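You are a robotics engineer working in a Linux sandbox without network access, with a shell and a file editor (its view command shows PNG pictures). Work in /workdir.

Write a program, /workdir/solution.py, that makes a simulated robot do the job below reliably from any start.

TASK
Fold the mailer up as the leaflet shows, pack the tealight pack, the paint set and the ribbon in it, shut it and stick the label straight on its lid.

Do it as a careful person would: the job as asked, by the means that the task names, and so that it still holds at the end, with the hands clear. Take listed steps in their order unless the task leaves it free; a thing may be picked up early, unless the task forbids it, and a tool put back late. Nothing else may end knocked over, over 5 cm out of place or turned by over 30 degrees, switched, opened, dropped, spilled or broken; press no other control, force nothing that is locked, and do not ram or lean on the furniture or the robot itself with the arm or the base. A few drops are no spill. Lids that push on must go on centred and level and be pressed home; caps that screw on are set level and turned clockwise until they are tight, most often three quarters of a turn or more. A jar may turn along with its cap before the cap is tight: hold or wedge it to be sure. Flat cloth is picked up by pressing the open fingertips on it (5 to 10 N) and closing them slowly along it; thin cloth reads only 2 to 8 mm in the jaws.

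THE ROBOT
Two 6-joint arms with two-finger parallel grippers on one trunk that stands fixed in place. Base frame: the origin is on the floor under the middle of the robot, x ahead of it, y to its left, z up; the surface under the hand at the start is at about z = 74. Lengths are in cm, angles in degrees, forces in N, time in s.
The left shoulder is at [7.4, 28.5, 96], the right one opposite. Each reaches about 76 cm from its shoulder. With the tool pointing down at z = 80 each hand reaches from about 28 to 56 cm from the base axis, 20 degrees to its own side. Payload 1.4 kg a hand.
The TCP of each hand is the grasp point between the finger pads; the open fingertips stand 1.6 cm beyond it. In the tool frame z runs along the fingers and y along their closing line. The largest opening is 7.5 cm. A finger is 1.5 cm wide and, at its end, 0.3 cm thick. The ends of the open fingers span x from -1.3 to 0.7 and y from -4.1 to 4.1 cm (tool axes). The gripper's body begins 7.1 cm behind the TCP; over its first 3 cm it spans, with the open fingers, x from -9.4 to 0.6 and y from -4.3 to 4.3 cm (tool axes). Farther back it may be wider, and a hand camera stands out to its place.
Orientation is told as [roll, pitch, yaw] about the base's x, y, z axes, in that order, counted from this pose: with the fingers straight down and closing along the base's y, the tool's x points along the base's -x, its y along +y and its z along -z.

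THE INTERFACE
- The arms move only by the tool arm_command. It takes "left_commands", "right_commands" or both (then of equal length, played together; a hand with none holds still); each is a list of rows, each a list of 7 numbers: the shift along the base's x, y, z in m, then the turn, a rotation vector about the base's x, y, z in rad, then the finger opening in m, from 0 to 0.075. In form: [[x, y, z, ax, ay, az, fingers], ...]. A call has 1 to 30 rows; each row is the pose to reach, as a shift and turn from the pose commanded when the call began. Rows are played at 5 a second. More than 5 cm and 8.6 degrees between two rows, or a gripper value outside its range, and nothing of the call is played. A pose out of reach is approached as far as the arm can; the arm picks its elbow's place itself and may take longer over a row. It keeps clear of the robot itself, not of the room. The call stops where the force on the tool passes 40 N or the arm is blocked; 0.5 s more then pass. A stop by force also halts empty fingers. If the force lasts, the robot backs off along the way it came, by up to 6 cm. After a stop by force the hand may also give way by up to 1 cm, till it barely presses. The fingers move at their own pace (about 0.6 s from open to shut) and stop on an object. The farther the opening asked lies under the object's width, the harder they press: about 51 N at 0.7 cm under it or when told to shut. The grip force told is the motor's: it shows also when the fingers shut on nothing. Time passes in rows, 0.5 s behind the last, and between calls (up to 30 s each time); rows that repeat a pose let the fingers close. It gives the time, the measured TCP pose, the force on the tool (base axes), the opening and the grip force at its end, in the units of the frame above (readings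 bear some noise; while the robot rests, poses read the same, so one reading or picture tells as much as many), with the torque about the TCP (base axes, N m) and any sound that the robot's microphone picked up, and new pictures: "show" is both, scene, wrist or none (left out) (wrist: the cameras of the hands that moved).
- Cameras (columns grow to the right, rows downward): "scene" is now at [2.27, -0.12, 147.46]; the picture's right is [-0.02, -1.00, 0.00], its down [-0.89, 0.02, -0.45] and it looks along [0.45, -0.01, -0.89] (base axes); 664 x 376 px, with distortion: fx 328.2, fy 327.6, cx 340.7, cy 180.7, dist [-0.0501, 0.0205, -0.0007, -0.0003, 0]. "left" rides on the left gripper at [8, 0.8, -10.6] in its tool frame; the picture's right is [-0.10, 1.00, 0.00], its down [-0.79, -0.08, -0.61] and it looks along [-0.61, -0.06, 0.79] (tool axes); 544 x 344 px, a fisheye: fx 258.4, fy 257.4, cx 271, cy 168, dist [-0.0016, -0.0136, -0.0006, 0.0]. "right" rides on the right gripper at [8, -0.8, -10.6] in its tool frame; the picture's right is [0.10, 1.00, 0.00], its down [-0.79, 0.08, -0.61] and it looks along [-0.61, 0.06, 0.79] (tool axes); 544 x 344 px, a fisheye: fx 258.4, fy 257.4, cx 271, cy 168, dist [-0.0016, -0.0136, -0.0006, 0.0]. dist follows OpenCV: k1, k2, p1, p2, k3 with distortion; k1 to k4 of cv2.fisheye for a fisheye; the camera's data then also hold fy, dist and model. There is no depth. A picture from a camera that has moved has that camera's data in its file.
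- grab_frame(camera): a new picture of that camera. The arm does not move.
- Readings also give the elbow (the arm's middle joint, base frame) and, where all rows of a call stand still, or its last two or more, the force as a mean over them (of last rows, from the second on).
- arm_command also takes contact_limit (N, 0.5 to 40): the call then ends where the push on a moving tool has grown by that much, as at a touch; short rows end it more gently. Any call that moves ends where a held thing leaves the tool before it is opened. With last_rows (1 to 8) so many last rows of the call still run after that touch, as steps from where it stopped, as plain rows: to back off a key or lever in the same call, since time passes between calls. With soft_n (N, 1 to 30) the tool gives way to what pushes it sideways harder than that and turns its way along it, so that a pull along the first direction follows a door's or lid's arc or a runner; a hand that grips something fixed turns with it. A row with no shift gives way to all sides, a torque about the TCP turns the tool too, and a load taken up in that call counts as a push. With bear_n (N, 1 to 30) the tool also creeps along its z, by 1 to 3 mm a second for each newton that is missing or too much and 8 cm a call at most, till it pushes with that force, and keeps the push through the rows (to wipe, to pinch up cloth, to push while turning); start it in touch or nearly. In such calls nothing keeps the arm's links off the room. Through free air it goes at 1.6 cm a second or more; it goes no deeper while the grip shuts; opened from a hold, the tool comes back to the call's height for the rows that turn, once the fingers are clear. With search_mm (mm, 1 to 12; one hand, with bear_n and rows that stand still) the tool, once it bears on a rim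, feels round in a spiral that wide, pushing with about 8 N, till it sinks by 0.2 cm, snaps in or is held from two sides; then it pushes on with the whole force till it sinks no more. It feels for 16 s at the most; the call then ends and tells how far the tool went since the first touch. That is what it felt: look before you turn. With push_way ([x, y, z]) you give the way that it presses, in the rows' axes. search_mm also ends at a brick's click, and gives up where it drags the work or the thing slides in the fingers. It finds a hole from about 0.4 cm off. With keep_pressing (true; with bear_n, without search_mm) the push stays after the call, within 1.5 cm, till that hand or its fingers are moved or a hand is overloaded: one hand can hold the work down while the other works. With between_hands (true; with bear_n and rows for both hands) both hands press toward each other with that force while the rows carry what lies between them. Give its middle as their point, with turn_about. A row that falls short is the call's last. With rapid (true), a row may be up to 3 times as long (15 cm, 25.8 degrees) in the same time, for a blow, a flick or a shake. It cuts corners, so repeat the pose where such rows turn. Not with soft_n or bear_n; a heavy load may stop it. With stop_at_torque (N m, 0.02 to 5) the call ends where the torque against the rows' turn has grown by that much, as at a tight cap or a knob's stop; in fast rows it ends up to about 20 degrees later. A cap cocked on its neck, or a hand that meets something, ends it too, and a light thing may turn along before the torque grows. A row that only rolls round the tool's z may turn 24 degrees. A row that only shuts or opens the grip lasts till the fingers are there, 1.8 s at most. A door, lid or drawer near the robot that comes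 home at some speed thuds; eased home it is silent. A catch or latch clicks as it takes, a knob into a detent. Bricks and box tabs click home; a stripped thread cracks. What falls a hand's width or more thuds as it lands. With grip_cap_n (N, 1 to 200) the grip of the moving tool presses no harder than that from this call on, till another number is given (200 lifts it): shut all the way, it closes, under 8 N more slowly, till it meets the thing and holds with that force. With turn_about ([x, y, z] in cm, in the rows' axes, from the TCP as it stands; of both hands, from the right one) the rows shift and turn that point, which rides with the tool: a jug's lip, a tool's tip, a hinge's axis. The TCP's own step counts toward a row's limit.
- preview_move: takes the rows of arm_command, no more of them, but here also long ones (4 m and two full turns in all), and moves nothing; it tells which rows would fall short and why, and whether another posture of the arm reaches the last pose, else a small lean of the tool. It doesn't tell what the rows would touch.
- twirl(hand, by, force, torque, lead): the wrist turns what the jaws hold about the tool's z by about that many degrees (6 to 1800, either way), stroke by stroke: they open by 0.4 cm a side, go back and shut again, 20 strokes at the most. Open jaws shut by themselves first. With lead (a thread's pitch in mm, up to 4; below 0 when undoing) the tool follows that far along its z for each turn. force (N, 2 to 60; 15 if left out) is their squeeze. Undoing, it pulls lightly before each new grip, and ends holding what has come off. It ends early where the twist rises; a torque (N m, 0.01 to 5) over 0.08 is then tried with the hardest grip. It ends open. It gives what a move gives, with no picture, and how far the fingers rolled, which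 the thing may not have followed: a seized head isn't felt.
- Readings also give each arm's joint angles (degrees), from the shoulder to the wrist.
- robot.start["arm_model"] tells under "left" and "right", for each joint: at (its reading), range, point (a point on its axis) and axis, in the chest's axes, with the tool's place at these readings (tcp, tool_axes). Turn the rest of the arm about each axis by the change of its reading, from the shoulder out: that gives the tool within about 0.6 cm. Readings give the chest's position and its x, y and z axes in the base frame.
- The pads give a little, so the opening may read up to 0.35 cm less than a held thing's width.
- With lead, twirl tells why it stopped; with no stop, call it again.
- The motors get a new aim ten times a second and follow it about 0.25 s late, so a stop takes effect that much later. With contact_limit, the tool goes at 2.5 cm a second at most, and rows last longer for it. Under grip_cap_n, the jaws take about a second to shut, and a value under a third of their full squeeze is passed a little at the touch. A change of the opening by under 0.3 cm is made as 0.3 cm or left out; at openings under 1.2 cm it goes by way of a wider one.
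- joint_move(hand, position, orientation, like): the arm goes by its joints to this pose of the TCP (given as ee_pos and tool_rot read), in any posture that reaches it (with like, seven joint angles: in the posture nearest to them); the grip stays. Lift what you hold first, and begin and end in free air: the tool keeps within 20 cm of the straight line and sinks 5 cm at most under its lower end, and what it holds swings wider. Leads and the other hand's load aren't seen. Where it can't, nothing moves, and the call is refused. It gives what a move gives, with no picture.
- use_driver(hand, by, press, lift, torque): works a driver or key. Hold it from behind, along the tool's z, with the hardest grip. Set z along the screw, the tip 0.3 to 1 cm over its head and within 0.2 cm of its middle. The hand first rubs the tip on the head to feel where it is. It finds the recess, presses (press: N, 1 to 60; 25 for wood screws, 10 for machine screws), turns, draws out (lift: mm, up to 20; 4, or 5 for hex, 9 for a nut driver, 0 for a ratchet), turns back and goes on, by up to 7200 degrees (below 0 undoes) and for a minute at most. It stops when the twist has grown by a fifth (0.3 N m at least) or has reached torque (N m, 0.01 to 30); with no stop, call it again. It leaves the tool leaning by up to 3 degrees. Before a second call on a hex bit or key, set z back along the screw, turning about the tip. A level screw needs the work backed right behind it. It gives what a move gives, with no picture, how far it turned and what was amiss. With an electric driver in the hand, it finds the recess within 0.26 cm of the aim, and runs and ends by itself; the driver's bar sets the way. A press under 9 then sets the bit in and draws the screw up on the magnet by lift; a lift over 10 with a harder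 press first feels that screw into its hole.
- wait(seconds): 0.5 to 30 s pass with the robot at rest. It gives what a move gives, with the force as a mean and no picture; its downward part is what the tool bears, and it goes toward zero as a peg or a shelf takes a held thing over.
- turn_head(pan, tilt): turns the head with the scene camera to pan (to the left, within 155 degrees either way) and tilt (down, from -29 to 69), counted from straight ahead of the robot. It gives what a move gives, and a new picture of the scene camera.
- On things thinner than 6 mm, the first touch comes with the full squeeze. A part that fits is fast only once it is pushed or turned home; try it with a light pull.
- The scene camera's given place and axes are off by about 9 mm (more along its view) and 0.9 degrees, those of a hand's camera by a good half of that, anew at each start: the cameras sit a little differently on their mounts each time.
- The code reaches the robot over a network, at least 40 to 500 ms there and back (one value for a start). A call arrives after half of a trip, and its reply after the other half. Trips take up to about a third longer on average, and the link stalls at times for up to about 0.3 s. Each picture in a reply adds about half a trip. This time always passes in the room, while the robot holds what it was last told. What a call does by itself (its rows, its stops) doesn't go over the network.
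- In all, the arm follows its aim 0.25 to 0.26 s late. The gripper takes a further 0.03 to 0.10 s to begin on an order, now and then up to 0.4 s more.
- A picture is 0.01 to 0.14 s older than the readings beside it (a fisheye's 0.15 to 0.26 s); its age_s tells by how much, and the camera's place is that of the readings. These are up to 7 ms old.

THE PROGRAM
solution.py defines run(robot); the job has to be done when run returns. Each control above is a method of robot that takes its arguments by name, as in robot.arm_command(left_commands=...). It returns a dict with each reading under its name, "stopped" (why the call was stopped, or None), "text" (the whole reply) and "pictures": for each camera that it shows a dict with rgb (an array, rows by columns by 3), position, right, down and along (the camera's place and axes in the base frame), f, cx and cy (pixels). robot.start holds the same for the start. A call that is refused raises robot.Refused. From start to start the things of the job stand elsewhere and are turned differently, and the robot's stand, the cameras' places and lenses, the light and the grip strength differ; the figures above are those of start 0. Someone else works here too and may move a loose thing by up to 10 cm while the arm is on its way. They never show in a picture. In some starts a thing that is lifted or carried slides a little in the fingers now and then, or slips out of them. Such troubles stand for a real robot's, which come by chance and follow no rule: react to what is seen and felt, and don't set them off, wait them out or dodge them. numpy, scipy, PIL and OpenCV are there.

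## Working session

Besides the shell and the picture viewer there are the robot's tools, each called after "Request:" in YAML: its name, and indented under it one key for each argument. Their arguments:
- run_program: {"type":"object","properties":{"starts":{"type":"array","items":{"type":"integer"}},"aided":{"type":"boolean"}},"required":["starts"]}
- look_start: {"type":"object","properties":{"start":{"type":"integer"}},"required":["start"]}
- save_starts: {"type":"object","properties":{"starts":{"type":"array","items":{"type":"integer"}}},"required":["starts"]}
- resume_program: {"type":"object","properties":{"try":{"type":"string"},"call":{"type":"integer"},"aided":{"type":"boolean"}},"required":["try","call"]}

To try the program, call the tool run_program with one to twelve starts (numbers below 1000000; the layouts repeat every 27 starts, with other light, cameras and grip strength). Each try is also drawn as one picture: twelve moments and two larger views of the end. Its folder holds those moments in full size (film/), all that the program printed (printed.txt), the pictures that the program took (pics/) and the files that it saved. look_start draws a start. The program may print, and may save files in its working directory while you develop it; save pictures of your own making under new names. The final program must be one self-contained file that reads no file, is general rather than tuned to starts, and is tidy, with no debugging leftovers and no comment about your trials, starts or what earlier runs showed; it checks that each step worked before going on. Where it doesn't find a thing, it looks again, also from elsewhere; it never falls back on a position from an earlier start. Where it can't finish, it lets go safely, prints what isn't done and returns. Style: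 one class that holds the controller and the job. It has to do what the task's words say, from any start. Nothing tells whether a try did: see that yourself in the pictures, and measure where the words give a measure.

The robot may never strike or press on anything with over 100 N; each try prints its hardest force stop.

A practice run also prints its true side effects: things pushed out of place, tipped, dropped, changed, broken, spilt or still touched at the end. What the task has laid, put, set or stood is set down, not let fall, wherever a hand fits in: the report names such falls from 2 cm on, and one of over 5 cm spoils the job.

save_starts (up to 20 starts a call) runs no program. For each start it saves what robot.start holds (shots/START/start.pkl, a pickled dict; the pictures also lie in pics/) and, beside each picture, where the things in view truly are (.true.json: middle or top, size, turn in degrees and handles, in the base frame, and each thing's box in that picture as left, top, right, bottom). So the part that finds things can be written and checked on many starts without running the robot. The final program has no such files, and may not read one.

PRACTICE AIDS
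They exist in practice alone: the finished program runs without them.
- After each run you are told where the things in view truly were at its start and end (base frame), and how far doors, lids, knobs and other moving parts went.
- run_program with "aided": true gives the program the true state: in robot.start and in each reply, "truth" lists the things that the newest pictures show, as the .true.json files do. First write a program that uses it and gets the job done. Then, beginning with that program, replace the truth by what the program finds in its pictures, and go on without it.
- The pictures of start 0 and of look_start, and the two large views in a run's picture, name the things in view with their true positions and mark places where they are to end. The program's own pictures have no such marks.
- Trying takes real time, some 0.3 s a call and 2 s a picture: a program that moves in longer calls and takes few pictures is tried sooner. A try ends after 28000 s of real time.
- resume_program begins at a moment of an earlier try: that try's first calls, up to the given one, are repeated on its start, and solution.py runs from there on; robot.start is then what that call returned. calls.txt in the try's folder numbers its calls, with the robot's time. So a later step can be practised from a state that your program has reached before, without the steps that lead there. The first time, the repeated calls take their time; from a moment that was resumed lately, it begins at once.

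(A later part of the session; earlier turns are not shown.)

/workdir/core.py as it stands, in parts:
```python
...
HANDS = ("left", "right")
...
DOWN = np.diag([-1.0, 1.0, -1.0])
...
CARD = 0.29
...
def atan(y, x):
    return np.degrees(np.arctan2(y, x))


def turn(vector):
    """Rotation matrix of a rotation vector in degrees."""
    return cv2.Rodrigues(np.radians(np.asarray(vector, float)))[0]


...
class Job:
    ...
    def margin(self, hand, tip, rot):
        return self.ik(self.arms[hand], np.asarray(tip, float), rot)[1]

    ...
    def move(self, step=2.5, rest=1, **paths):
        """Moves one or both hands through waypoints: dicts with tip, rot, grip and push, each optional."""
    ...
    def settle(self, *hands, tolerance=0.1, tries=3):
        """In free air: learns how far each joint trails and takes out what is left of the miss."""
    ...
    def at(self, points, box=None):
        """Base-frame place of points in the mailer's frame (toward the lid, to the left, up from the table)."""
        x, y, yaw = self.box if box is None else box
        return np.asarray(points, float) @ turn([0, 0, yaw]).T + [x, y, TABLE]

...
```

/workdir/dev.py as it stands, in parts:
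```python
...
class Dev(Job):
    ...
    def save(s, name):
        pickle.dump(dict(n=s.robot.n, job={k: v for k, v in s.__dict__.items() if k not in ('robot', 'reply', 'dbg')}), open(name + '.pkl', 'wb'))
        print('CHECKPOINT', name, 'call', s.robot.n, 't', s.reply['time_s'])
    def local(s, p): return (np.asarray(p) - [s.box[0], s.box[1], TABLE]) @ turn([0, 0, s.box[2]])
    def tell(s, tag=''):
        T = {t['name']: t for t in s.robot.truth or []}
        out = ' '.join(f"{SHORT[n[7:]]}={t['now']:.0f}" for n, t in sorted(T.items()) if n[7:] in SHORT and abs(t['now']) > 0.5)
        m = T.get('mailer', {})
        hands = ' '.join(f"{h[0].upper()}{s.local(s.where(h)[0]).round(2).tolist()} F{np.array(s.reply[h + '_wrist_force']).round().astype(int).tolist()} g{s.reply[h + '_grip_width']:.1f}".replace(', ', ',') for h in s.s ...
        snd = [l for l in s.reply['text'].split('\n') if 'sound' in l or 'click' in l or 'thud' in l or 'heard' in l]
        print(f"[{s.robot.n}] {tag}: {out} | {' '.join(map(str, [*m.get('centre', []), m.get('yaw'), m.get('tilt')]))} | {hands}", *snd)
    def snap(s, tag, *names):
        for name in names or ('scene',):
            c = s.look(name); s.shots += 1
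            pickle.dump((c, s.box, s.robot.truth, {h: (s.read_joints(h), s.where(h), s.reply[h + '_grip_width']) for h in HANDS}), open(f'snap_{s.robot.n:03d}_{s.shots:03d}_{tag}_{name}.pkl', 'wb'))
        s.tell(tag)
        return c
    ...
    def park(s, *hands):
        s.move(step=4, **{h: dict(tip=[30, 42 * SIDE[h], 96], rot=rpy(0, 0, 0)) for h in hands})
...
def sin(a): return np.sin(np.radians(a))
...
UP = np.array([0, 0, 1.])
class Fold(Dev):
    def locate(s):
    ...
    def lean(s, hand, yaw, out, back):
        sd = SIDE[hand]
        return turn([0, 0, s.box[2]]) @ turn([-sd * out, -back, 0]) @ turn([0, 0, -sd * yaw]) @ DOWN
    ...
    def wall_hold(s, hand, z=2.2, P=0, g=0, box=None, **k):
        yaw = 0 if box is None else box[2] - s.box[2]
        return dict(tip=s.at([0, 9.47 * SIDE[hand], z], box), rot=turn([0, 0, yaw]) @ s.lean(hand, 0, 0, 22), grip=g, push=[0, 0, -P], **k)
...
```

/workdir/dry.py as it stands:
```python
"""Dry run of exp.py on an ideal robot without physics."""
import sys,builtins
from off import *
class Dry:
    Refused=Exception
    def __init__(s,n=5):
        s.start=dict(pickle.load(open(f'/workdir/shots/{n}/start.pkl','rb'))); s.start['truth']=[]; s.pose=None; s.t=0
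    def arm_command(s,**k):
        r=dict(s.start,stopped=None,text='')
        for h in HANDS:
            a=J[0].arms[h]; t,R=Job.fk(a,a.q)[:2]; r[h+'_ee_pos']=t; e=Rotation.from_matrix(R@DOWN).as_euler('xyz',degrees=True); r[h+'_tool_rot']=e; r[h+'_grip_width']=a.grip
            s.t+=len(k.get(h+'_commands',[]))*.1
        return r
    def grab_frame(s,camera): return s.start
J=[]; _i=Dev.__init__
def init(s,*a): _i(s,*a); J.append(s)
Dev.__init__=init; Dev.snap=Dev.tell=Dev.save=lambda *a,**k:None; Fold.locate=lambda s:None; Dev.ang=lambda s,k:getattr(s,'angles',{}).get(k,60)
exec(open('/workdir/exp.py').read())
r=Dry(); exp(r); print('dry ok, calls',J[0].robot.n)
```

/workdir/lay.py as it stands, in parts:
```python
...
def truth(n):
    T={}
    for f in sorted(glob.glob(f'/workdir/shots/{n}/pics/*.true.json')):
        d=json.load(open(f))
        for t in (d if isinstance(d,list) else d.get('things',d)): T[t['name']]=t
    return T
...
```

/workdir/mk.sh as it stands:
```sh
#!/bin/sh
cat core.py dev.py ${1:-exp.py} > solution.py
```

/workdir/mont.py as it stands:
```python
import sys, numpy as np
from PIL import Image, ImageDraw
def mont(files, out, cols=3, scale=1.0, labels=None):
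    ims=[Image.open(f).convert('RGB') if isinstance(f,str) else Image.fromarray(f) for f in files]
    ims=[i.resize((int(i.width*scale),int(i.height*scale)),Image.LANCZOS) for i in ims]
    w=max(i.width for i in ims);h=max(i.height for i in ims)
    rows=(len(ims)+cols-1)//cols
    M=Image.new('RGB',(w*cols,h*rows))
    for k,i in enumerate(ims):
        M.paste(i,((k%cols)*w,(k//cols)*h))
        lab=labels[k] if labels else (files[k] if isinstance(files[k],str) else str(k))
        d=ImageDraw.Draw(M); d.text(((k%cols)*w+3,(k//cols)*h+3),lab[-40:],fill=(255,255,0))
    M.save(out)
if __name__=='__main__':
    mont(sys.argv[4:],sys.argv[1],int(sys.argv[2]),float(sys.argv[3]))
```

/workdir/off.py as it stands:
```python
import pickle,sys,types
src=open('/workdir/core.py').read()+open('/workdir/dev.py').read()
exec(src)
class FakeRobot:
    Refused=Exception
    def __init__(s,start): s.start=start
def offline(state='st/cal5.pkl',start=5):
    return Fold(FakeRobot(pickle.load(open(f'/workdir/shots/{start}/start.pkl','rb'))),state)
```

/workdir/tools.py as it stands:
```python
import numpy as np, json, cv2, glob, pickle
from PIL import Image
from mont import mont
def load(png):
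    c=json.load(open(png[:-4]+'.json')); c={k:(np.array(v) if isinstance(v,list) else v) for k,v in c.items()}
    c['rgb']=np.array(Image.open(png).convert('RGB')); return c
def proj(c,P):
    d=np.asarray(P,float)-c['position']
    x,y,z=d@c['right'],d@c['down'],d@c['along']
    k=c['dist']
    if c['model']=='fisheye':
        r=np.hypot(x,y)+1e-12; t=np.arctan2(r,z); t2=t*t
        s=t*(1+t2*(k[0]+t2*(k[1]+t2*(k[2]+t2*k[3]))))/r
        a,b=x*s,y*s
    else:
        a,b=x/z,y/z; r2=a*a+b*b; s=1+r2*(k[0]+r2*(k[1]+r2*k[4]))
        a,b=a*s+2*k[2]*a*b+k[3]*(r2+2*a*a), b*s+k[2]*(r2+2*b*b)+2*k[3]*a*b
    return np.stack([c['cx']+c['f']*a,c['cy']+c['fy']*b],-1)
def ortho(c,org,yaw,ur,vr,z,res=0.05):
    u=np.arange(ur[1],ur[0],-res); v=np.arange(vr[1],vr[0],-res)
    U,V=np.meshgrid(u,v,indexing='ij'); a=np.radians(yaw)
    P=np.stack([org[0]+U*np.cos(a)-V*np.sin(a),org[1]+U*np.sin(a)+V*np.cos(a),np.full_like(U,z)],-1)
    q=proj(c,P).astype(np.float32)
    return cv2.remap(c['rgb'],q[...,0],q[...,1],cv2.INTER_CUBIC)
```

```bash
cd /workdir && cat exp_ear.py exp.py exp_side.py exp_roll.py geo.py opt.py snaps.py lay.py; ls runs; ls runs/040_start5 | head -30; ls st
```

```text
KEYS = ((45, 25, 45, 0, .8, .8), (70, 40, 35, 0, .6, 1.2), (88, 55, 25, 2, .4, 1.6), (90, 80, 20, 6, .3, 2), (90, 105, 15, 5.8, .3, 2), (90, 130, 10, 4.2, .3, 1), (90, 155, 5, 2.6, .2, 0), (90, 180, 0, 0, .15, 0))
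def exp(robot):
    j = Fold(robot, '/workdir/st/B2.pkl'); j.show = ['right']; j.locate()
    hold = lambda a, **k: j.pinch_pose('F', 'left', 6, 30, a, **k)
    out = lambda w, d: {**w, 'tip': w['tip'] - d * w['rot'][:, 2], 'push': [0, 0, 0]}
    e1 = lambda e, f=0: j.ear1('right', e, f); e2 = lambda e, f=0: j.ear2('right', e, f)
    w = {**e1(-25), 'tip': j.at([10.8, -13, 1.5])}; j.move(right=[out(w, 8), w] + [e1(e, .5 + e / 70) for e in (-20, 5, 25, 45, 65, 85)], rest=2); j.tell('e1')
    j.move(right=[e1(60), e1(30), out(e1(25), 9)]); j.snap('e1 off')
    j.move(right=[out(e2(20), 9), e2(20)]); j.snap('e2 in')
    for part in ((40, 60, 75, 90), (105, 120), (135, 150), (170,)):
        j.move(right=[e2(e, 1 + e / 70) for e in part], rest=2); j.snap('ear%d' % part[-1])
    j.move(right=[e2(e) for e in (150, 130, 110, 90, 70)] + [out(e2(70), 8)]); j.snap('ear', 'scene')
    j.move(right=[out(j.lidpush('right', 55), 14), j.lidpush('right', 55, 0)] + [j.lidpush('right', b) for b in (70, 85, 95)], rest=2); j.tell('push')
    j.move(right=[j.lidpush('right', b, 0) for b in (80, 65)] + [out(j.lidpush('right', 65), 10)]); j.snap('restored')
    j.locate(); j.save('ears3')
    rl = lambda o, ti, ou, g, gap, f: {**j.roller('right', o, ti, ou, g=g, gap=gap, f=f), 'step': 1.2}
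    w = j.roller('right', 20, 12, 50, gap=1, f=0)
    j.move(left=[j.rolled('left', hold(82, M=8), a) for a in (8, 16)], right=[{**out(w, 10), 'tip': j.at([-3, -30, 16]), 'free': 1}, out(w, 7)]); j.tell('lift')
    j.move(right=w); j.move(left=[j.rolled('left', hold(86, M=15), 8), hold(90, P=12, M=20)]); j.tell('down'); j.show = HANDS
    for k in KEYS:
        j.move(right=rl(*k), rest=2, grip_cap_n=200); (j.snap if k[1] in (130, 180) else j.tell)('r%d_%d' % k[:2])
    j.save('squeezed')
    j.move(right=dict(grip=4, push=[0, 0, 0]), rest=3); j.snap('open', 'right'); j.move(right=out({**j.roller('right', 90, 180, 0), 'grip': 4}, 10)); j.snap('end', 'scene', 'right'); j.locate(); j.save('side1')
def exp(robot):
    j = Fold(robot, '/workdir/st/box.pkl'); j.locate(); j.show = ['left']
    def T(tag):
        j.snap(tag, 'left'); print('   ', j.ang('lt'), j.ang('li'), j.ang('lo'), j.reply['left_grip_force'], j.robot.truth and j.ang('B'))
    top = lambda z, P: {**j.wall_hold('left', z, P), 'tip': j.at([0, 9.3, z]), 'rot': j.lean('left', 0, 0, 20)}
    j.move(left=[j.wall_hold('left', 7.5, 0, g=3), top(7.5, 0)], rest=3); j.settle('left'); T('above')
    for P in (5, 10, 16):
        j.move(left=top(6.6, P), rest=3); T('press%d' % P)
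    j.move(left=[top(7.5, 0), j.wall_hold('left', 7.5, 0, g=3), j.wall_hold('left', 1.2, 0, g=3)], rest=2); T('in')
    j.move(left=j.wall_hold('left', 1.2, 2), rest=4); T('squeeze')
    j.move(left=j.wall_hold('left', .6, 0, g=3), rest=2); j.move(left=j.wall_hold('left', .6, 2), rest=4); T('squeeze low')
    j.move(left=j.wall_hold('left', 1.2, 0, g=3), rest=2); T('open'); j.save('box2')
KEYS = ((45, 25, 45, 0, .8, .8), (70, 40, 35, 0, .6, 1.2), (88, 55, 25, 2, .4, 1.6), (90, 80, 20, 6, .3, 2), (90, 105, 15, 5.8, .3, 2), (90, 130, 10, 4.2, .3, 1), (90, 155, 5, 2.6, .2, 0), (90, 180, 0, 0, .15, 0))
def exp(robot):
    j = Fold(robot, '/workdir/st/ears.pkl'); j.show = ['right']; j.locate()
    hold = lambda a, **k: j.pinch_pose('F', 'left', 6, 30, a, **k)
    out = lambda w, d: {**w, 'tip': w['tip'] - d * w['rot'][:, 2], 'push': [0, 0, 0]}
    rl = lambda o, ti, ou, g, gap, f: {**j.roller('right', o, ti, ou, g=g, gap=gap, f=f), 'step': 1.2}
    w = j.roller('right', 20, 12, 50, gap=1, f=0)
    j.move(left=[j.rolled('left', hold(82, M=8), a) for a in (8, 16)], right=[{**out(w, 10), 'tip': j.at([-3, -30, 16]), 'free': 1}, out(w, 7)])
    j.move(right=w); j.move(left=[j.rolled('left', hold(86, M=15), 8), hold(90, P=12, M=20)]); j.tell('down')
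    j.move(right=[rl(*k) for k in KEYS[:3]]); j.tell('up'); j.move(right=[rl(*KEYS[1]), rl(*KEYS[0]), rl(30, 15, 48, 0, 1.5, 0), out(rl(30, 15, 48, 0, 1.5, 0), 6)]); j.tell('rel')
    j.move(right=[out(j.lidpush('right', 50), 10), j.lidpush('right', 50, 0)] + [j.lidpush('right', b) for b in (70, 85, 95)], rest=2); j.tell('push')
    j.move(right=[j.lidpush('right', b, 0) for b in (80, 60)] + [out(j.lidpush('right', 60), 10), out(rl(30, 15, 48, 0, 1.5, 0), 6), rl(30, 15, 48, 0, 1.5, 0)]); j.snap('restored')
    j.locate(); j.save('pre79')
    for k in KEYS:
        j.move(right=rl(*k), rest=2, grip_cap_n=200); (j.snap if k[1] in (55, 130, 180) else j.tell)('r%d_%d' % k[:2])
    j.move(right={**rl(*KEYS[-1]), 'push': [0, 0, -12]}, rest=3); j.snap('pressed')
    j.move(right=dict(grip=4, push=[0, 0, 0]), rest=3); j.snap('open', 'right'); j.move(right=out({**j.roller('right', 90, 180, 0), 'grip': 4}, 10)); j.snap('end', 'scene', 'right')
def exp(robot):
    j = Fold(robot, '/workdir/st/B.pkl'); j.show = ['right']; j.locate()
    j.box = np.array([41.3, -.3, -1.5])
    hold = lambda a, **k: j.pinch_pose('F', 'left', 6, 30, a, **k)
    out = lambda w, d: {**w, 'tip': w['tip'] - d * w['rot'][:, 2], 'push': [0, 0, 0]}
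    def ear(e, f=0):
        I = lambda *v: np.interp(e, [-5, 30, 60, 90, 115, 160], v)
        return j.poke('rbe', 5.62 + I(4, 3.6, 3, 2.4, 2.2, 2.2), -9.45 - 3.8, {'B': 80, 'rbe': e}, j.lean('right', I(128, 122, 120, 120, 125, 128), I(44, 36, 28, 22, 22, 28), I(30, 24, 16, 8, 8, 10)), gap=I(1.2, 1, .8, .7, .6, .5), force=f)
    j.move(right=[{**out(ear(-20), 9), 'free': 1}, ear(-20)]); j.snap('before')
    for part in (range(0, 61, 15), (75, 90), (105, 120), (135, 150)):
        j.move(right=[ear(e, .5 + e / 70) for e in part], rest=2); j.snap('ear%d' % part[-1])
    j.move(right=[ear(120), ear(95), ear(70), out(ear(70), 10)]); j.snap('ear', 'scene')
    j.locate(); j.save('ears')
    w = j.roller('right', 20, 12, 50, gap=1, f=0)
    j.move(left=[j.rolled('left', hold(82, M=8), a) for a in (8, 16)], right=[{**out(w, 10), 'tip': j.at([-3, -30, 16]), 'free': 1}, out(w, 7)]); j.tell('lift')
    j.move(right=w); j.tell('under')
    j.move(left=[j.rolled('left', hold(86, M=15), 8), hold(90, P=12, M=20)]); j.tell('down')
    for o, ti, ou, g, gap, f in ((45, 25, 45, 0, .8, .8), (70, 40, 35, 0, .6, 1.2), (88, 55, 25, 2, .4, 1.6), (90, 80, 20, 6, .3, 2), (90, 105, 15, 5.8, .3, 2), (90, 130, 10, 4.2, .3, 1), (90, 155, 5, 2.6, .2, 0), (90, 180, 0, 0, .15, 0)):
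        j.move(right=j.roller('right', o, ti, ou, g=g, gap=gap, f=f, step=1.5) if 0 else {**j.roller('right', o, ti, ou, g=g, gap=gap, f=f), 'step': 1.2}, rest=2); (j.snap if ti in (25, 55, 130, 180) else j.tell)('r%d_%d' % (o, ti))
    j.save('squeezed')
    j.move(right=dict(grip=4), rest=3); j.snap('open', 'right'); j.move(right=out({**j.roller('right', 90, 180, 0), 'grip': 4}, 10)); j.snap('end', 'scene', 'right', 'left')
"""Offline gripper/panel geometry: clearances and drawings, all in the mailer frame."""
from off import *
from scipy.spatial import ConvexHull
FZ=[1.6,0,-2.4,-4.2,-5.2,-7.1]; FX=[-.5,-2,-4,-6,-8,-8]; FT=[.25,.55,1.35,2.1,2.4,2.6]
def boxv(x0,x1,y0,y1,z0,z1): return np.array([(x,y,z) for x in (x0,x1) for y in (y0,y1) for z in (z0,z1)],float)
def cyl(c,ax,r,h0,h1):
    ax=np.array(ax,float); a=np.cross(ax,[.3,.5,.8]); a/=np.linalg.norm(a); b=np.cross(ax,a)
    return np.array([np.array(c)+ax*h+r*(a*cos(t)+b*sin(t)) for h in (h0,h1) for t in range(0,360,45)])
def parts(hand,g):
    P={}
    for s,n in ((1,'f+'),(-1,'f-')):
        for k in range(5):
            P[n+str(k)]=np.array([(x,s*(g/2+t),FZ[i]) for i in (k,k+1) for x in (.65,FX[i]) for t in (0,FT[i])])
    P['body']=boxv(-9.4,.6,-4.3,4.3,-10.1,-7.1); P['rack']=boxv(-7,-1.5,-6.5,6.5,-9.6,-8)
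    P['motor']=cyl([-4.4,0,0],[0,0,1],3.1,-27,-10); y=.8*SIDE[hand]
    P['cam']=boxv(6.5,10.5,y-2,y+2,-13.5,-9.5); P['stalk']=boxv(-1.5,7,y-.6,y+.6,-13.2,-12)
    return {k:v-TIP for k,v in P.items()}
_c={}
def cloud(hand,g):
    key=(hand,round(g,1))
    if key not in _c:
        out=[];lab=[]
        for n,v in parts(hand,g).items():
            h=ConvexHull(v); st=.35 if n[0]=='f' and n[2] in '01' else .9
            for a,b,c in v[h.simplices]:
                k=int(max(np.linalg.norm(b-a),np.linalg.norm(c-a),np.linalg.norm(c-b))/st)+1
                p=[a+(b-a)*i/k+(c-a)*m/k for i in range(k+1) for m in range(k+1-i)]; out+=p; lab+=[n[:2] if n[0]=='f' else n]*len(p)
        out=np.array(out); _,i=np.unique((out/.15).round(),axis=0,return_index=True); _c[key]=out[i],np.array(lab)[i]
    return _c[key]
def frame(name,A):
    p=Job.folded(name,[(0,0,0),(1,0,0),(0,1,0),(0,0,1)],A); return p[0],(p[1:]-p[0]).T
def pdist(name,A,pts):
    o,R=frame(name,A); q=(pts-o)@R; c=np.array(PANELS[name][3],float); e=np.roll(c,-1,0)-c
    d=q[:,None,:2]-c; t=np.clip((d*e).sum(2)/(e*e).sum(1),0,1); D=np.linalg.norm(d-t[...,None]*e,axis=2).min(1)
    cr=d[...,0]*e[:,1]-d[...,1]*e[:,0]; D[(cr>=0).all(1)|(cr<=0).all(1)]=0
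    w=abs(q[:,2])-CARD/2; return np.where(D>0,np.hypot(D,np.maximum(w,0)),w)
def local(j,h): 
    return j.local(h['tip']),turn([0,0,-j.box[2]])@h['rot']
def clear(j,A,lim=1.0,**hands):
    out=[]; W={}
    for hand,h in hands.items():
        t,R=local(j,h); c,lab=cloud(hand,h.get('grip',0)); p=W[hand]=c@R.T+t; s=hand[0].upper()+f"m{j.margin(hand,h['tip'],h['rot']):.0f}"
        if p[:,2].min()<lim: s+=f" table:{lab[p[:,2].argmin()]}={p[:,2].min():.1f}"
        w=j.at(p); b=np.hypot(np.maximum(w[:,0]-15,0),np.maximum(w[:,2]-91,0)+np.maximum(84-w[:,2],0))
        if b.min()<3: s+=f" ROBOT:{lab[b.argmin()]}={b.min():.1f}"
        for n in PANELS:
            d=pdist(n,A,p)
            for l in sorted(set(lab[d<lim])): s+=f" {n}:{l}={d[lab==l].min():.1f}"
        out.append(s)
    if len(W)==2:
        from scipy.spatial import cKDTree
        out.append('hands=%.1f'%cKDTree(W['left']).query(W['right'][::3])[0].min())
    return ' | '.join(out)
def draw(j,A,az=-130,el=25,s=7,size=(380,300),**hands):
    V=np.array([[-sin(az),cos(az),0],[sin(el)*cos(az),sin(el)*sin(az),-cos(el)],[cos(el)*cos(az),cos(el)*sin(az),sin(el)]])
    im=np.full((size[1],size[0],3),255.);zb=np.full(im.shape[:2],-1e9); yy,xx=np.mgrid[:size[1],:size[0]]
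    def face(p,col):
        q=(p-[0,0,9])@V.T; px=q[:,:2]*s+[size[0]/2,size[1]/2]; m=np.zeros(im.shape[:2],np.uint8); cv2.fillPoly(m,[px.round().astype(np.int32)],1)
        n=np.cross(q[1]-q[0],q[2]-q[0]); n/=np.linalg.norm(n)+1e-12
        if abs(n[2])<.02: return
        z=q[0,2]-(n[0]*(xx-px[0,0])+n[1]*(yy-px[0,1]))/s/n[2]; k=(m>0)&(z>zb); zb[k]=z[k]; im[k]=np.array(col)*(.55+.45*abs(n@[.3,-.5,.81]))
        if len(p)>3:
            e=np.zeros_like(m); cv2.polylines(e,[px.round().astype(np.int32)],True,1); im[(e>0)&k]=60
    for n in PANELS: face(Job.folded(n,np.c_[PANELS[n][3],np.zeros(len(PANELS[n][3]))],A),(255,170,200))
    for hand,h in hands.items():
        t,R=local(j,h)
        for n,v in parts(hand,h.get('grip',0)).items():
            for tri in (v@R.T+t)[ConvexHull(v).simplices]: face(tri,(255,200,0) if n=='cam' else (90,120,220) if hand=='left' else (90,190,110))
    return im.astype(np.uint8)
def sheet(ims,cols=3):
    from mont import mont; mont(ims,'/workdir/view/a.png',cols)
"""Offline search of tool orientations along a sweep."""
from geo import *
from scipy.spatial import cKDTree
LIM=np.array([[-148,173],[-88,118],[2,175],[-88,88],[2,178],[-118,118.]])
def aik(hand,tip,R):
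    sd=SIDE[hand]; W=tip-R@[4.4,0,18.23]-[6,30*sd,96]; ph=np.degrees(np.arctan2(W[1],W[0])); A=turn([0,0,-ph])@R; z=A[:,2]
    q5=np.degrees(np.arccos(np.clip(-sd*z[1],-1,1))); s=np.degrees(np.arctan2(z[0],z[2]))%360
    dx,dz=np.hypot(*W[:2])-2-7.39*sin(s),W[2]-7.39*cos(s); d=np.hypot(dx,dz); slack=51.62-d
    e=np.degrees(np.arccos(np.clip((d*d-26.4**2-25.22**2)/(2*26.4*25.22),-1,1)))
    q2=np.degrees(np.arctan2(dx,dz)-np.arctan2(25.22*sin(e),26.4+25.22*cos(e))); q3=e+13.76
    x=turn([sd*q5,0,0])@turn([0,-s,0])@A[:,0]; q6=np.degrees(np.arctan2(-x[2],x[0]))
    return np.array([-sd*ph,q2,q3,s-q2-q3,q5,q6]),slack
def amargin(hand,tip,R):
    q,slack=aik(hand,tip,R); return min(np.minimum(q-LIM[:,0],LIM[:,1]-q).min()/6,slack)
BOXES=[(38,-2,0),(41,-2,0),(38,14,0),(40,10,0)]
def coarse(hand,g,_c={}):
    if (hand,g) not in _c:
        c,lab=cloud(hand,g); _,i=np.unique((c/np.where(c[:,2:]>-4,.5,1.3)).round(),axis=0,return_index=True); _c[hand,g]=c[i],lab[i]
    return _c[hand,g]
def score(j,hand,A,make,o,touch,other=None,boxes=BOXES,floor=0,detail=False):
    """make(rot) gives the waypoint; touch = panels the fingers may touch."""
    out={}
    for b in boxes:
        j.box=np.array(b,float); h=make(j.lean(hand,*o)); c,lab=coarse(hand,h.get('grip',0)); w=c@h['rot'].T+h['tip']
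        out['reach']=min(out.get('reach',9),amargin(hand,h['tip'],h['rot']))
        out['robot']=min(out.get('robot',9),np.hypot(np.maximum(w[:,0]-15,0),np.maximum(w[:,2]-91,0)).min()-2)
    if min(out.values())<-1 and not detail: return min(out.values())-2
    p=j.local(w); far=c[:,2]<-5
    out['table']=p[far,2].min()-floor
    for n in PANELS:
        o_,R_=frame(n,A); ctr=o_+R_@np.r_[np.mean(PANELS[n][3],0),0]
        k=np.linalg.norm(p-ctr,axis=1)<16
        if n+'!' in touch:
            k&=c[:,2]<-1.5; out[n]=(pdist(n,A,p[k])/np.minimum(-c[k,2],7)).min()*7; continue
        if n in touch: k&=far
        if k.any(): out[n]=pdist(n,A,p[k]).min()
    if other:
        oh,f=other; g=f(); out['hands']=cKDTree(coarse(oh,g.get('grip',0))[0]@g['rot'].T+g['tip']).query(w)[0].min()-2.5
    return ' '.join(f'{k}={v:.1f}' for k,v in out.items() if v<2.5) if detail else min(2.5,min(out.values()))
def search(j,hand,keys,yaws=range(-30,151,30),outs=range(0,61,12),backs=range(-12,61,12),pen=.012,**kw):
    G=np.array([(y,o,b) for y in yaws for o in outs for b in backs if np.hypot(o,b)<70]); D=np.linalg.norm((G[:,None]-G)*[.6,1,1],axis=2)
    cost=np.zeros(len(G)); back=[]
    for tag,A,make,touch,other in keys:
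        s=np.array([score(j,hand,A,make,o,touch,other,**kw) for o in G]); T=cost[None]+pen*D+1e-4*D**2; back.append(T.argmin(1))
        cost=T.min(1)+np.exp(-1.2*s)*3+2e-3*np.hypot(G[:,1]-20,G[:,2])
    i=cost.argmin(); path=[]
    for b in back[::-1]: path.append(i); i=b[i]
    for (tag,A,make,touch,other),i in zip(keys,path[::-1]): print(tag,G[i].tolist(),score(j,hand,A,make,G[i],touch,other,detail=True,**kw))
import sys,glob,pickle
from core import *
from mont import mont
def lastrun(): return sorted(glob.glob('runs/*'))[-1]
def loadsn(pat='*',run=None): return [(f,pickle.load(open(f,'rb'))) for f in sorted(glob.glob((run or lastrun())+'/snap_'+pat+'.pkl'))]
def crop(c,box,half=95,size=440):
    if c.name!='scene': return cv2.resize(c.rgb[::-1,::-1],None,fx=size/344,fy=size/344,interpolation=cv2.INTER_CUBIC)
    q=Job.project(c,np.array([box[0]+3,box[1],78.])); s=size/(2*half)
    M=np.array([[s,0,size*.79-s*q[0]],[0,s,size/2-s*q[1]]]); return cv2.warpAffine(c.rgb,M,(int(size*1.58),size),flags=cv2.INTER_CUBIC)
if __name__=='__main__':
    pat=sys.argv[1] if len(sys.argv)>1 else '*'; size=int(sys.argv[2]) if len(sys.argv)>2 else 300; cols=int(sys.argv[3]) if len(sys.argv)>3 else 3
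    S=loadsn(pat,sys.argv[4] if len(sys.argv)>4 else None)
    mont([crop(d[0],d[1],size=size) for f,d in S],'view/a.png',cols,1,[f.split('snap_')[1][:-4] for f,d in S])
import json,glob,numpy as np,cv2
from core import *
def truth(n):
    T={}
    for f in sorted(glob.glob(f'/workdir/shots/{n}/pics/*.true.json')):
        d=json.load(open(f))
        for t in (d if isinstance(d,list) else d.get('things',d)): T[t['name']]=t
    return T
def rect(t):
    c=np.array(t.get('centre',t.get('top'))[:2]); a,b=np.array(t['size'][:2])/2; R=turn([0,0,t['yaw']])[:2,:2]
    return np.array([(a,b),(-a,b),(-a,-b),(a,-b)])@R.T+c
if __name__=='__main__':
    s=2.0; tiles=[]
    for n in range(27):
        T=truth(n); im=np.full((int(85*s),int(125*s),3),255,np.uint8)
        P=lambda p:np.round(np.stack([(60-np.asarray(p)[...,1])*s,(90-np.asarray(p)[...,0])*s],-1)).astype(np.int32)
        m=T['mailer']; o=OUTLINE@turn([0,0,m['yaw']+90])[:2,:2].T+m['centre'][:2]
        cv2.fillPoly(im,[P(o)],(200,170,255))
        L=T.get('label')
        if L:
            e=L['centre'][0]-21; cv2.line(im,P([e,60]),P([e,-65]),(0,0,0))
            cv2.fillPoly(im,[P(rect(dict(centre=[L['centre'][0]+5,L['centre'][1]],size=[12,11.8],yaw=L['yaw'])))],(80,80,80))
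        if 'paint set' in T and 'ribbon' in T:
            p=np.array(T['paint set']['centre'][:2]); d=np.array(T['ribbon']['centre'][:2])-p
            cv2.fillPoly(im,[P(rect(dict(centre=p,size=[28,13],yaw=np.degrees(np.arctan2(d[1],d[0])))))],(170,210,220))
        for k,c in (('tealight pack',(0,140,255)),('paint set',(0,100,0)),('ribbon',(0,0,200))):
            if k in T: cv2.fillPoly(im,[P(rect(T[k]))],c)
        cv2.line(im,P([15,35]),P([15,-35]),(150,150,150),2); cv2.circle(im,P([40,0]),2,(255,0,0),-1)
        for y in (30,-30): cv2.circle(im,P([6,y]),int(51*s),(220,220,220))
        cv2.putText(im,f"{n} ({m['centre'][0]:.0f},{m['centre'][1]:.0f},{m['yaw']+90:.0f})",(2,12),0,.4,(0,0,0)); cv2.rectangle(im,(0,0),(im.shape[1]-1,im.shape[0]-1),(0,0,0)); tiles.append(im)
    tiles+=[tiles[0]*0+255]*3
    cv2.imwrite('view/a.png',np.vstack([np.hstack(tiles[i:i+6]) for i in range(0,30,6)]))
003_start0
004_start0
005_start0
005_start5
005_start7
006_start0
007_start0
008_start5
009_start5
010_start5
011_start5
012_start5
013_start5
014_start5
015_start5
016_start5
017_start5
018_start5
019_start5
020_start5
021_start5
022_start5
023_start5
024_start5
025_start5
026_start5
027_start5
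028_start5
029_start5
030_start5
031_start5
032_start5
033_start5
034_start5
035_start5
036_start5
037_start5
038_start5
039_start5
040_start5
box2.pkl
calls.txt
film
film.png
pics
printed.txt
snap_225_068_above_left.pkl
snap_227_069_press5_left.pkl
snap_229_070_press10_left.pkl
snap_231_071_press16_left.pkl
snap_233_072_in_left.pkl
snap_235_073_squeeze_left.pkl
snap_238_074_squeeze low_left.pkl
snap_240_075_open_left.pkl
solution.py
B.pkl
B2.pkl
box.pkl
box2.pkl
cal0.pkl
cal5.pkl
ear1.pkl
ears.pkl
ears3.pkl
lears.pkl
lifted.pkl
lifted2.pkl
pinched.pkl
side1.pkl
sq1.pkl
squeezed.pkl
```

View /workdir/start0/pics/000_scene.png

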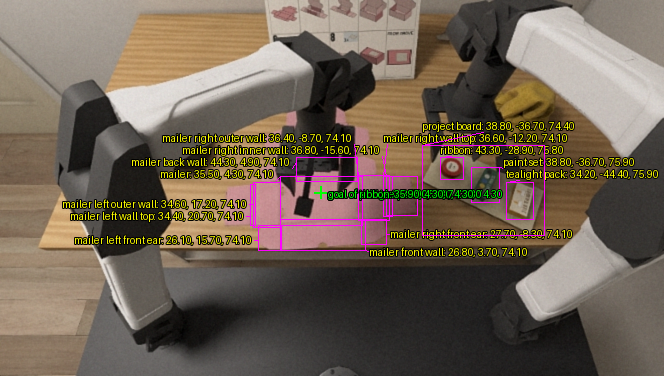

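```bash
cd /workdir && ls runs/040_start5/film view pics tools.py; python3 - <<'E'
import pickle
d=pickle.load(open('runs/040_start5/snap_240_075_open_left.pkl','rb'))
for t in d[2]: print({k:v for k,v in t.items() if k not in('box',)})
import lay
T=lay.truth(5)
for k,t in T.items():
    if not k.startswith('mailer ') or 'lid' in k or 'tuck' in k: print({k:v for k,v in t.items() if k not in('box',)})
E
```

```text
tools.py

pics:

runs/040_start5/film:
00_384s.png
01_384s.png
02_404s.png
03_404s.png
04_427s.png
05_427s.png
06_450s.png
07_450s.png
08_464s.png
09_464s.png
10_487s.png
11_487s.png

view:
a.png
b.png
{'name': 'mailer', 'centre': [40.4, -5.9, 74.1], 'size': [19.6, 11.3, 0.3], 'yaw': -91.0, 'tilt': 0, 'foot_top_z': [74.0, 74.3]}
{'name': 'tealight pack', 'centre': [42.2, -40.5, 75.9], 'size': [8.2, 4.2, 2.0], 'yaw': -73.0, 'tilt': 0, 'foot_top_z': [74.9, 76.9]}
{'name': 'mailer inside', 'top': [40.8, -5.9, 74.3], 'size': [15.2, 8.6], 'yaw': -91.0}
{'name': 'paint set', 'centre': [50.9, -38.3, 75.9], 'size': [8.8, 3.2, 2.0], 'yaw': -80.0, 'tilt': 0, 'foot_top_z': [74.9, 76.9]}
{'name': 'ribbon', 'centre': [59.6, -36.1, 75.8], 'size': [5.2, 5.2, 1.8], 'yaw': -76.0, 'tilt': 0, 'foot_top_z': [74.9, 76.7]}
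{'name': 'label', 'centre': [54.5, 31.0, 81.5], 'size': [9.0, 6.6, 0.0], 'yaw': -90.0, 'tilt': 0, 'foot_top_z': [81.5, 81.6]}
{'name': 'mailer right inner wall', 'centre': [40.3, -15.1, 77.5], 'handles': [[40.3, -15.1, 75.1]], 'moves': 'turns', 'axis': [-1.0, 0.01, 0.0], 'pivot': [40.3, -15.0, 80.6], 'now': 99.7, 'shut_open': [90.0, 0.0]}
{'name': 'mailer right outer wall', 'centre': [40.3, -15.7, 77.3], 'moves': 'turns', 'axis': [-1.0, 0.01, 0.0], 'pivot': [40.3, -15.7, 74.1], 'now': 90.0, 'shut_open': [90.0, 0.0]}
{'name': 'mailer left outer wall', 'centre': [40.5, 4.0, 77.3], 'moves': 'turns', 'axis': [1.0, -0.01, 0.0], 'pivot': [40.5, 4.0, 74.2], 'now': 89.6, 'shut_open': [90.0, 0.0]}
{'name': 'mailer left inner wall', 'centre': [40.5, 3.3, 77.4], 'handles': [[40.5, 3.2, 75.1]], 'moves': 'turns', 'axis': [1.0, -0.01, 0.0], 'pivot': [40.5, 3.3, 80.5], 'now': 92.1, 'shut_open': [90.0, 0.0]}
{'name': 'mailer right front ear', 'centre': [37.1, -15.3, 77.2], 'handles': [[39.1, -15.4, 76.8]], 'moves': 'turns', 'axis': [-0.02, 0.0, 1.0], 'pivot': [34.6, -15.3, 77.4], 'now': 89.6, 'shut_open': [90.0, 0.0]}
{'name': 'mailer right wall top', 'centre': [40.3, -15.4, 80.5], 'moves': 'turns', 'axis': [-1.0, 0.01, 0.0], 'pivot': [40.3, -15.7, 80.5], 'now': 80.7, 'shut_open': [90.0, 0.0]}
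{'name': 'mailer left front ear', 'centre': [37.3, 3.7, 77.2], 'handles': [[39.3, 3.7, 76.8]], 'moves': 'turns', 'axis': [0.02, 0.0, -1.0], 'pivot': [34.8, 3.7, 77.4], 'now': 89.5, 'shut_open': [90.0, 0.0]}
{'name': 'mailer left back ear', 'centre': [43.7, 3.6, 77.2], 'handles': [[41.8, 3.6, 76.9]], 'moves': 'turns', 'axis': [0.02, 0.0, 1.0], 'pivot': [46.2, 3.5, 77.4], 'now': 89.5, 'shut_open': [90.0, 0.0]}
{'name': 'mailer left wall top', 'centre': [40.5, 3.6, 80.5], 'moves': 'turns', 'axis': [1.0, -0.01, 0.0], 'pivot': [40.5, 4.0, 80.5], 'now': 87.2, 'shut_open': [90.0, 0.0]}
{'name': 'mailer front wall', 'centre': [34.7, -5.8, 77.3], 'moves': 'turns', 'axis': [0.01, 1.0, 0.0], 'pivot': [34.8, -5.8, 74.1], 'now': 89.1, 'shut_open': [90.0, 0.0]}
{'name': 'mailer', 'centre': [42.6, -3.6, 74.1], 'size': [19.6, 11.3, 0.3], 'yaw': -86.0, 'tilt': 0, 'foot_top_z': [74.0, 74.3]}
{'name': 'tealight pack', 'centre': [42.2, -40.5, 75.9], 'size': [8.2, 4.2, 2.0], 'yaw': -73.0, 'tilt': 0, 'foot_top_z': [74.9, 76.9]}
{'name': 'paint set', 'centre': [50.9, -38.3, 75.9], 'size': [8.8, 3.2, 2.0], 'yaw': -80.0, 'tilt': 0, 'foot_top_z': [74.9, 76.9]}
{'name': 'ribbon', 'centre': [59.6, -36.1, 75.8], 'size': [5.2, 5.2, 1.8], 'yaw': -76.0, 'tilt': 0, 'foot_top_z': [74.9, 76.7]}
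{'name': 'label', 'centre': [54.5, 31.0, 81.5], 'size': [9.0, 6.6, 0.0], 'yaw': -90.0, 'tilt': 0, 'foot_top_z': [81.5, 81.6]}
```

View /workdir/runs/040_start5/film.png

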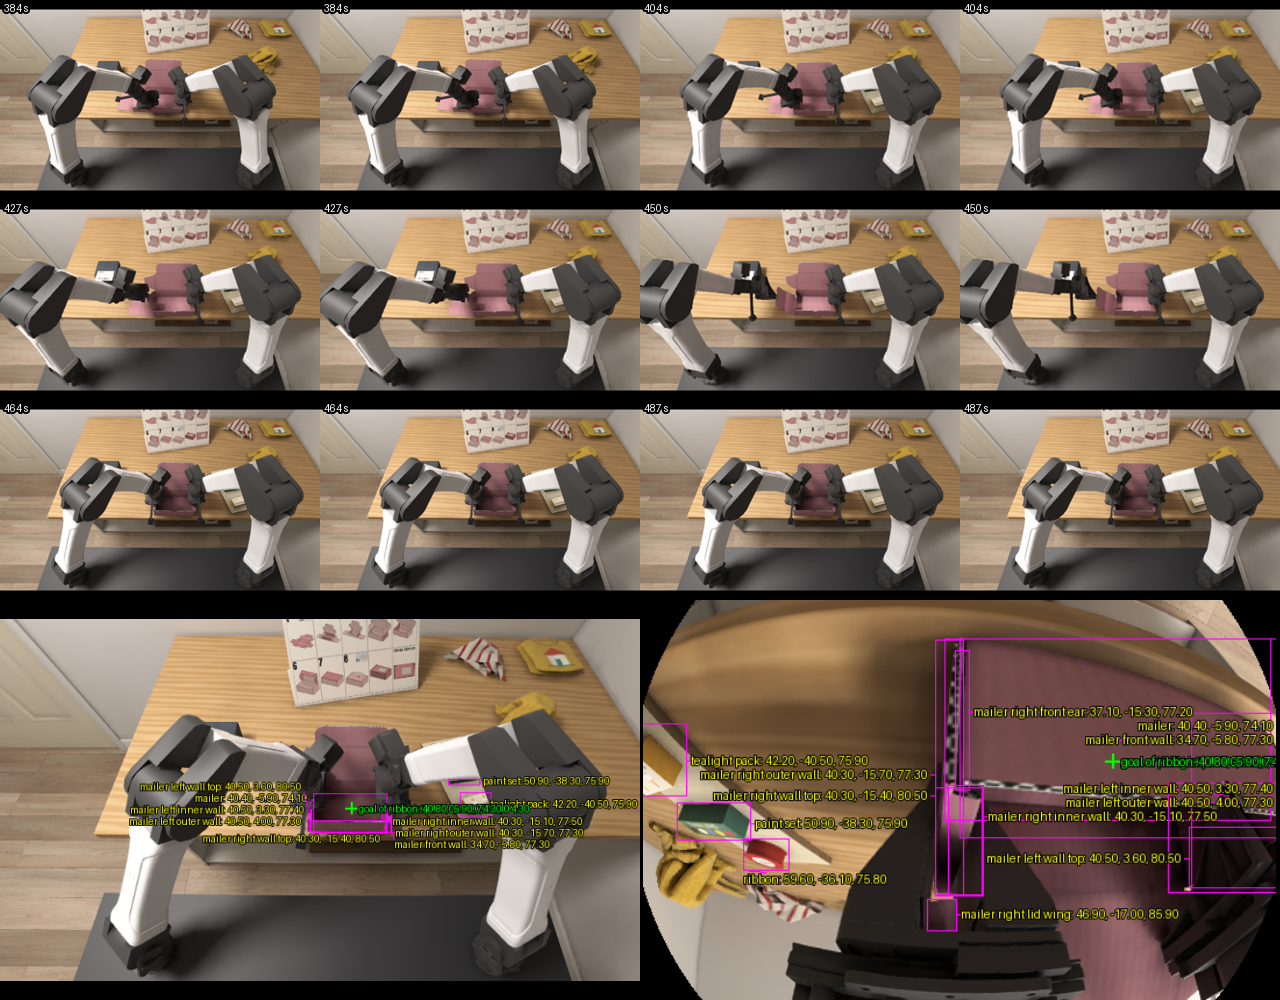

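```bash
cd /workdir && cat > t2.py <<'E'
from off import *
import lay
j=offline('st/box2.pkl'); j.arms['right'].error[:]=0
for n in range(27):
    T=lay.truth(n); s=f'{n:2d} '
    for k in ('tealight pack','paint set','ribbon'):
        if k not in T: s+=' | ?'; continue
        c=np.array(T[k]['centre']); d=c[:2]-[6,-30]; best=None
        yaws=[T[k]['yaw'],T[k]['yaw']+180] if k!='ribbon' else [atan(d[1],d[0])]
        opts=[]
        for y in yaws:
            for back in range(22,61,4):
                for side in (0,-8,8,-16,16,-24,24,-32,32):
                    R=turn([0,0,y])@turn([side,0,0])@turn([0,-back,0])@DOWN
                    if min(j.margin('right',[c[0],c[1],75.4],R),j.margin('right',[c[0],c[1],80],R))>1.0: opts.append((abs(back-26)*.5+abs(side),(y+180)%360-180,back,side))
        s+=f" | d{np.hypot(*d):.0f} rel{(T[k]['yaw']-atan(d[1],d[0])+90)%180-90:4.0f} "+(str(np.round(min(opts)[1:]).astype(int)) if opts else 'NONE')
    print(s)
E
python3 t2.py
```

```text
 0  | d32 rel  -1 [-28  26   0] | d33 rel -23 [-35  26   0] | d37 rel -33 [ 2 26  0]
 1  | d40 rel  33 [ 4 26  0] | d37 rel  14 [-3 26  0] | d35 rel   4 [-3 26  0]
 2  | d33 rel -87 [-108   26    0] | d42 rel  86 [-115   26    0] | d51 rel  90 [-21  26   0]
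 3  | d48 rel -63 [-76  26   0] | d40 rel -65 [-83  26   0] | d33 rel -53 [-26  26   0]
 4  | d25 rel -63 [-77  26   0] | d34 rel -76 [-84  26   0] | d42 rel -76 [-4 26  0]
 5  | d38 rel -57 [-73  26   0] | d46 rel -70 [-80  26   0] | d54 rel -70 [-6 26  0]
 6  | d36 rel   8 [-12  26   0] | d36 rel -13 [-19  26   0] | d39 rel -23 [ 8 26  0]
 7  | d50 rel -66 [-73  26   0] | d42 rel -69 [-80  26   0] | d34 rel -59 [-17  26   0]
 8  | d35 rel -42 [-61  26   0] | d42 rel -58 [-68  26   0] | d50 rel -60 [-4 26  0]
 9  | d58 rel -73 [-73  38   8] | d49 rel -78 [-80  26   0] | d41 rel -70 [-6 26  0]
10  | d43 rel -75 [-91  26   0] | d34 rel -79 [-98  26   0] | d25 rel -70 [-24  26   0]
11  | d30 rel  59 [68 26  0] | d38 rel  60 [61 26  0] | d47 rel  69 [-4 26  0]
12  | d43 rel -14 [-38  26   0] | d47 rel -32 [-45  26   0] | d52 rel -37 [-4 26  0]
13  | d53 rel  62 [59 26  0] | d61 rel  60 [ 52  26 -16] | d69 rel  66 [-11  50   0]
14  | d25 rel  60 [77 26  0] | d33 rel  62 [70 26  0] | d41 rel  71 [ 3 26  0]
15  | d52 rel -15 [-20  26   0] | d50 rel -13 [-27  26   0] | d49 rel   2 [-25  26   0]
16  | d30 rel  28 [-9 26  0] | d27 rel   4 [-16  26   0] | d27 rel -11 [-1 26  0]
17  | d43 rel -53 [-59  26   0] | d50 rel -66 [-66  26   0] | d58 rel -66 [ 4 26  0]
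18  | d47 rel -26 [-17  26   0] | d43 rel -22 [-24  26   0] | d41 rel  -6 [-14  26   0]
19  | d31 rel -19 [-56  26   0] | d35 rel -39 [-63  26   0] | d41 rel -46 [-13  26   0]
20  | d55 rel -60 [-74  26   0] | d47 rel -62 [-81  26   0] | d40 rel -51 [-26  26   0]
21  | d44 rel   4 [-9 26  0] | d45 rel -15 [-16  26   0] | d47 rel -22 [10 26  0]
22  | d59 rel  89 [-93  26  24] | d50 rel  82 [80 26  0] | d41 rel  85 [-1 26  0]
23  | d44 rel  32 [15 26  0] | d41 rel  14 [ 8 26  0] | d39 rel   5 [ 7 26  0]
24  | d36 rel -16 [ 9 26  0] | d35 rel  -8 [ 2 26  0] | d35 rel  10 [-4 26  0]
25  | d46 rel  89 [-89  26   0] | d37 rel  81 [-96  26   0] | d28 rel  83 [ 5 26  0]
26  | d51 rel  39 [ 6 26  0] | d46 rel  22 [-1 26  0] | d43 rel  16 [-13  26   0]
```

```bash
cd /workdir && cat >> dev.py <<'E'
class Pack(Fold):
    def thing(s, name): return next(t for t in s.robot.truth if t['name'] == name)
    def pack(s, name, c, yaw, width, v, tilt):
        c = np.array([c[0], c[1], 75.4]); d = c[:2] - [6, -30]; opts = []
        for y in ([yaw, yaw + 180] if yaw is not None else [atan(d[1], d[0])]):
            for back in range(26, 52, 4):
                for side in (0, -8, 8):
                    R = turn([0, 0, y]) @ turn([side, 0, 0]) @ turn([0, -back, 0]) @ DOWN; tip = c - .4 * turn([0, 0, y])[:, 0]
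                    if min(s.margin('right', tip, R), s.margin('right', tip + 4 * UP, R)) > 1: opts.append((back / 2 + abs(side) + abs((y + 180) % 360 - 180) / 100, back, tip, R))
        _, back, tip, R = min(opts, key=lambda o: o[0]); g = min(width + 2.4, 7.5)
        s.move(step=3.5, right=[dict(tip=tip + 12 * UP - [5, 0, 0], rot=R, grip=g, free=1), dict(tip=tip + 3.5 * UP)], rest=2); s.settle('right'); s.snap('over', 'right')
        s.move(right=dict(tip=tip, step=1.5)); s.move(right=dict(grip=0), rest=5, grip_cap_n=12); s.tell('shut'); print(s.reply['right_grip_force'])
        R2 = s.lean('right', 0, tilt, min(back, 34)); put = s.at([0, v, CARD + .5 + width / 2 * sin(abs(tilt))])
        s.move(step=3, right=[dict(tip=tip + 4 * UP), dict(tip=tip + 12 * UP - [5, 0, 0]), dict(tip=put - 11 * R2[:, 2], rot=R2, free=1), dict(tip=put - 3 * R2[:, 2], step=2)], rest=2); s.settle('right'); s.snap('in', 'right')
        s.move(right=dict(tip=put, step=1, push=[0, 0, -1]), rest=2); s.tell('down'); s.move(right=dict(grip=width + .6, push=[0, 0, 0]), rest=3, grip_cap_n=200); s.tell('open')
        s.move(right=dict(tip=put - 12 * R2[:, 2]), rest=2); s.snap('out', 'right'); t = s.thing(name); print(name, s.local(t['centre']), t['yaw'] - s.box[2], t['tilt'])
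E
sed -i 's/^def offline(state=.st\/cal5.pkl.,start=5):/def offline(state="st\/cal5.pkl",start=5):/; s/return Fold(/return Pack(/' off.py
cat > exp.py <<'E'
def exp(robot):
    j = Pack(robot, '/workdir/st/box2.pkl'); j.locate(); j.show = ['right']
    j.move(right=j.wall_hold('right', g=3), rest=2); j.move(**{h: j.wall_hold(h, 11, g=3) for h in HANDS}); j.park('left')
    j.pack('tealight pack', (42.2, -40.5), -73, 4.2, 5.5, 13)
    j.pack('paint set', (50.9, -38.3), -80, 3.2, -6.0, -13)
    j.pack('ribbon', (59.6, -36.1), None, 5.2, -.5, 0)
    j.park('right'); j.snap('packed', 'scene'); j.locate(); j.save('packed')
E
sed -i "s/^exec(open('\/workdir\/exp.py').read())/Pack.thing=lambda s,n:dict(centre=[0,0,0],yaw=0,tilt=0)\nexec(open('\/workdir\/exp.py').read())/" dry.py
python3 dry.py && ./mk.sh
```

```text
0.1
tealight pack [-40.49   5.5  -74.  ] 0.5729386976834832 0
0.1
paint set [-40.49   5.5  -74.  ] 0.5729386976834832 0
0.1
ribbon [-40.49   5.5  -74.  ] 0.5729386976834832 0
dry ok, calls 265
```

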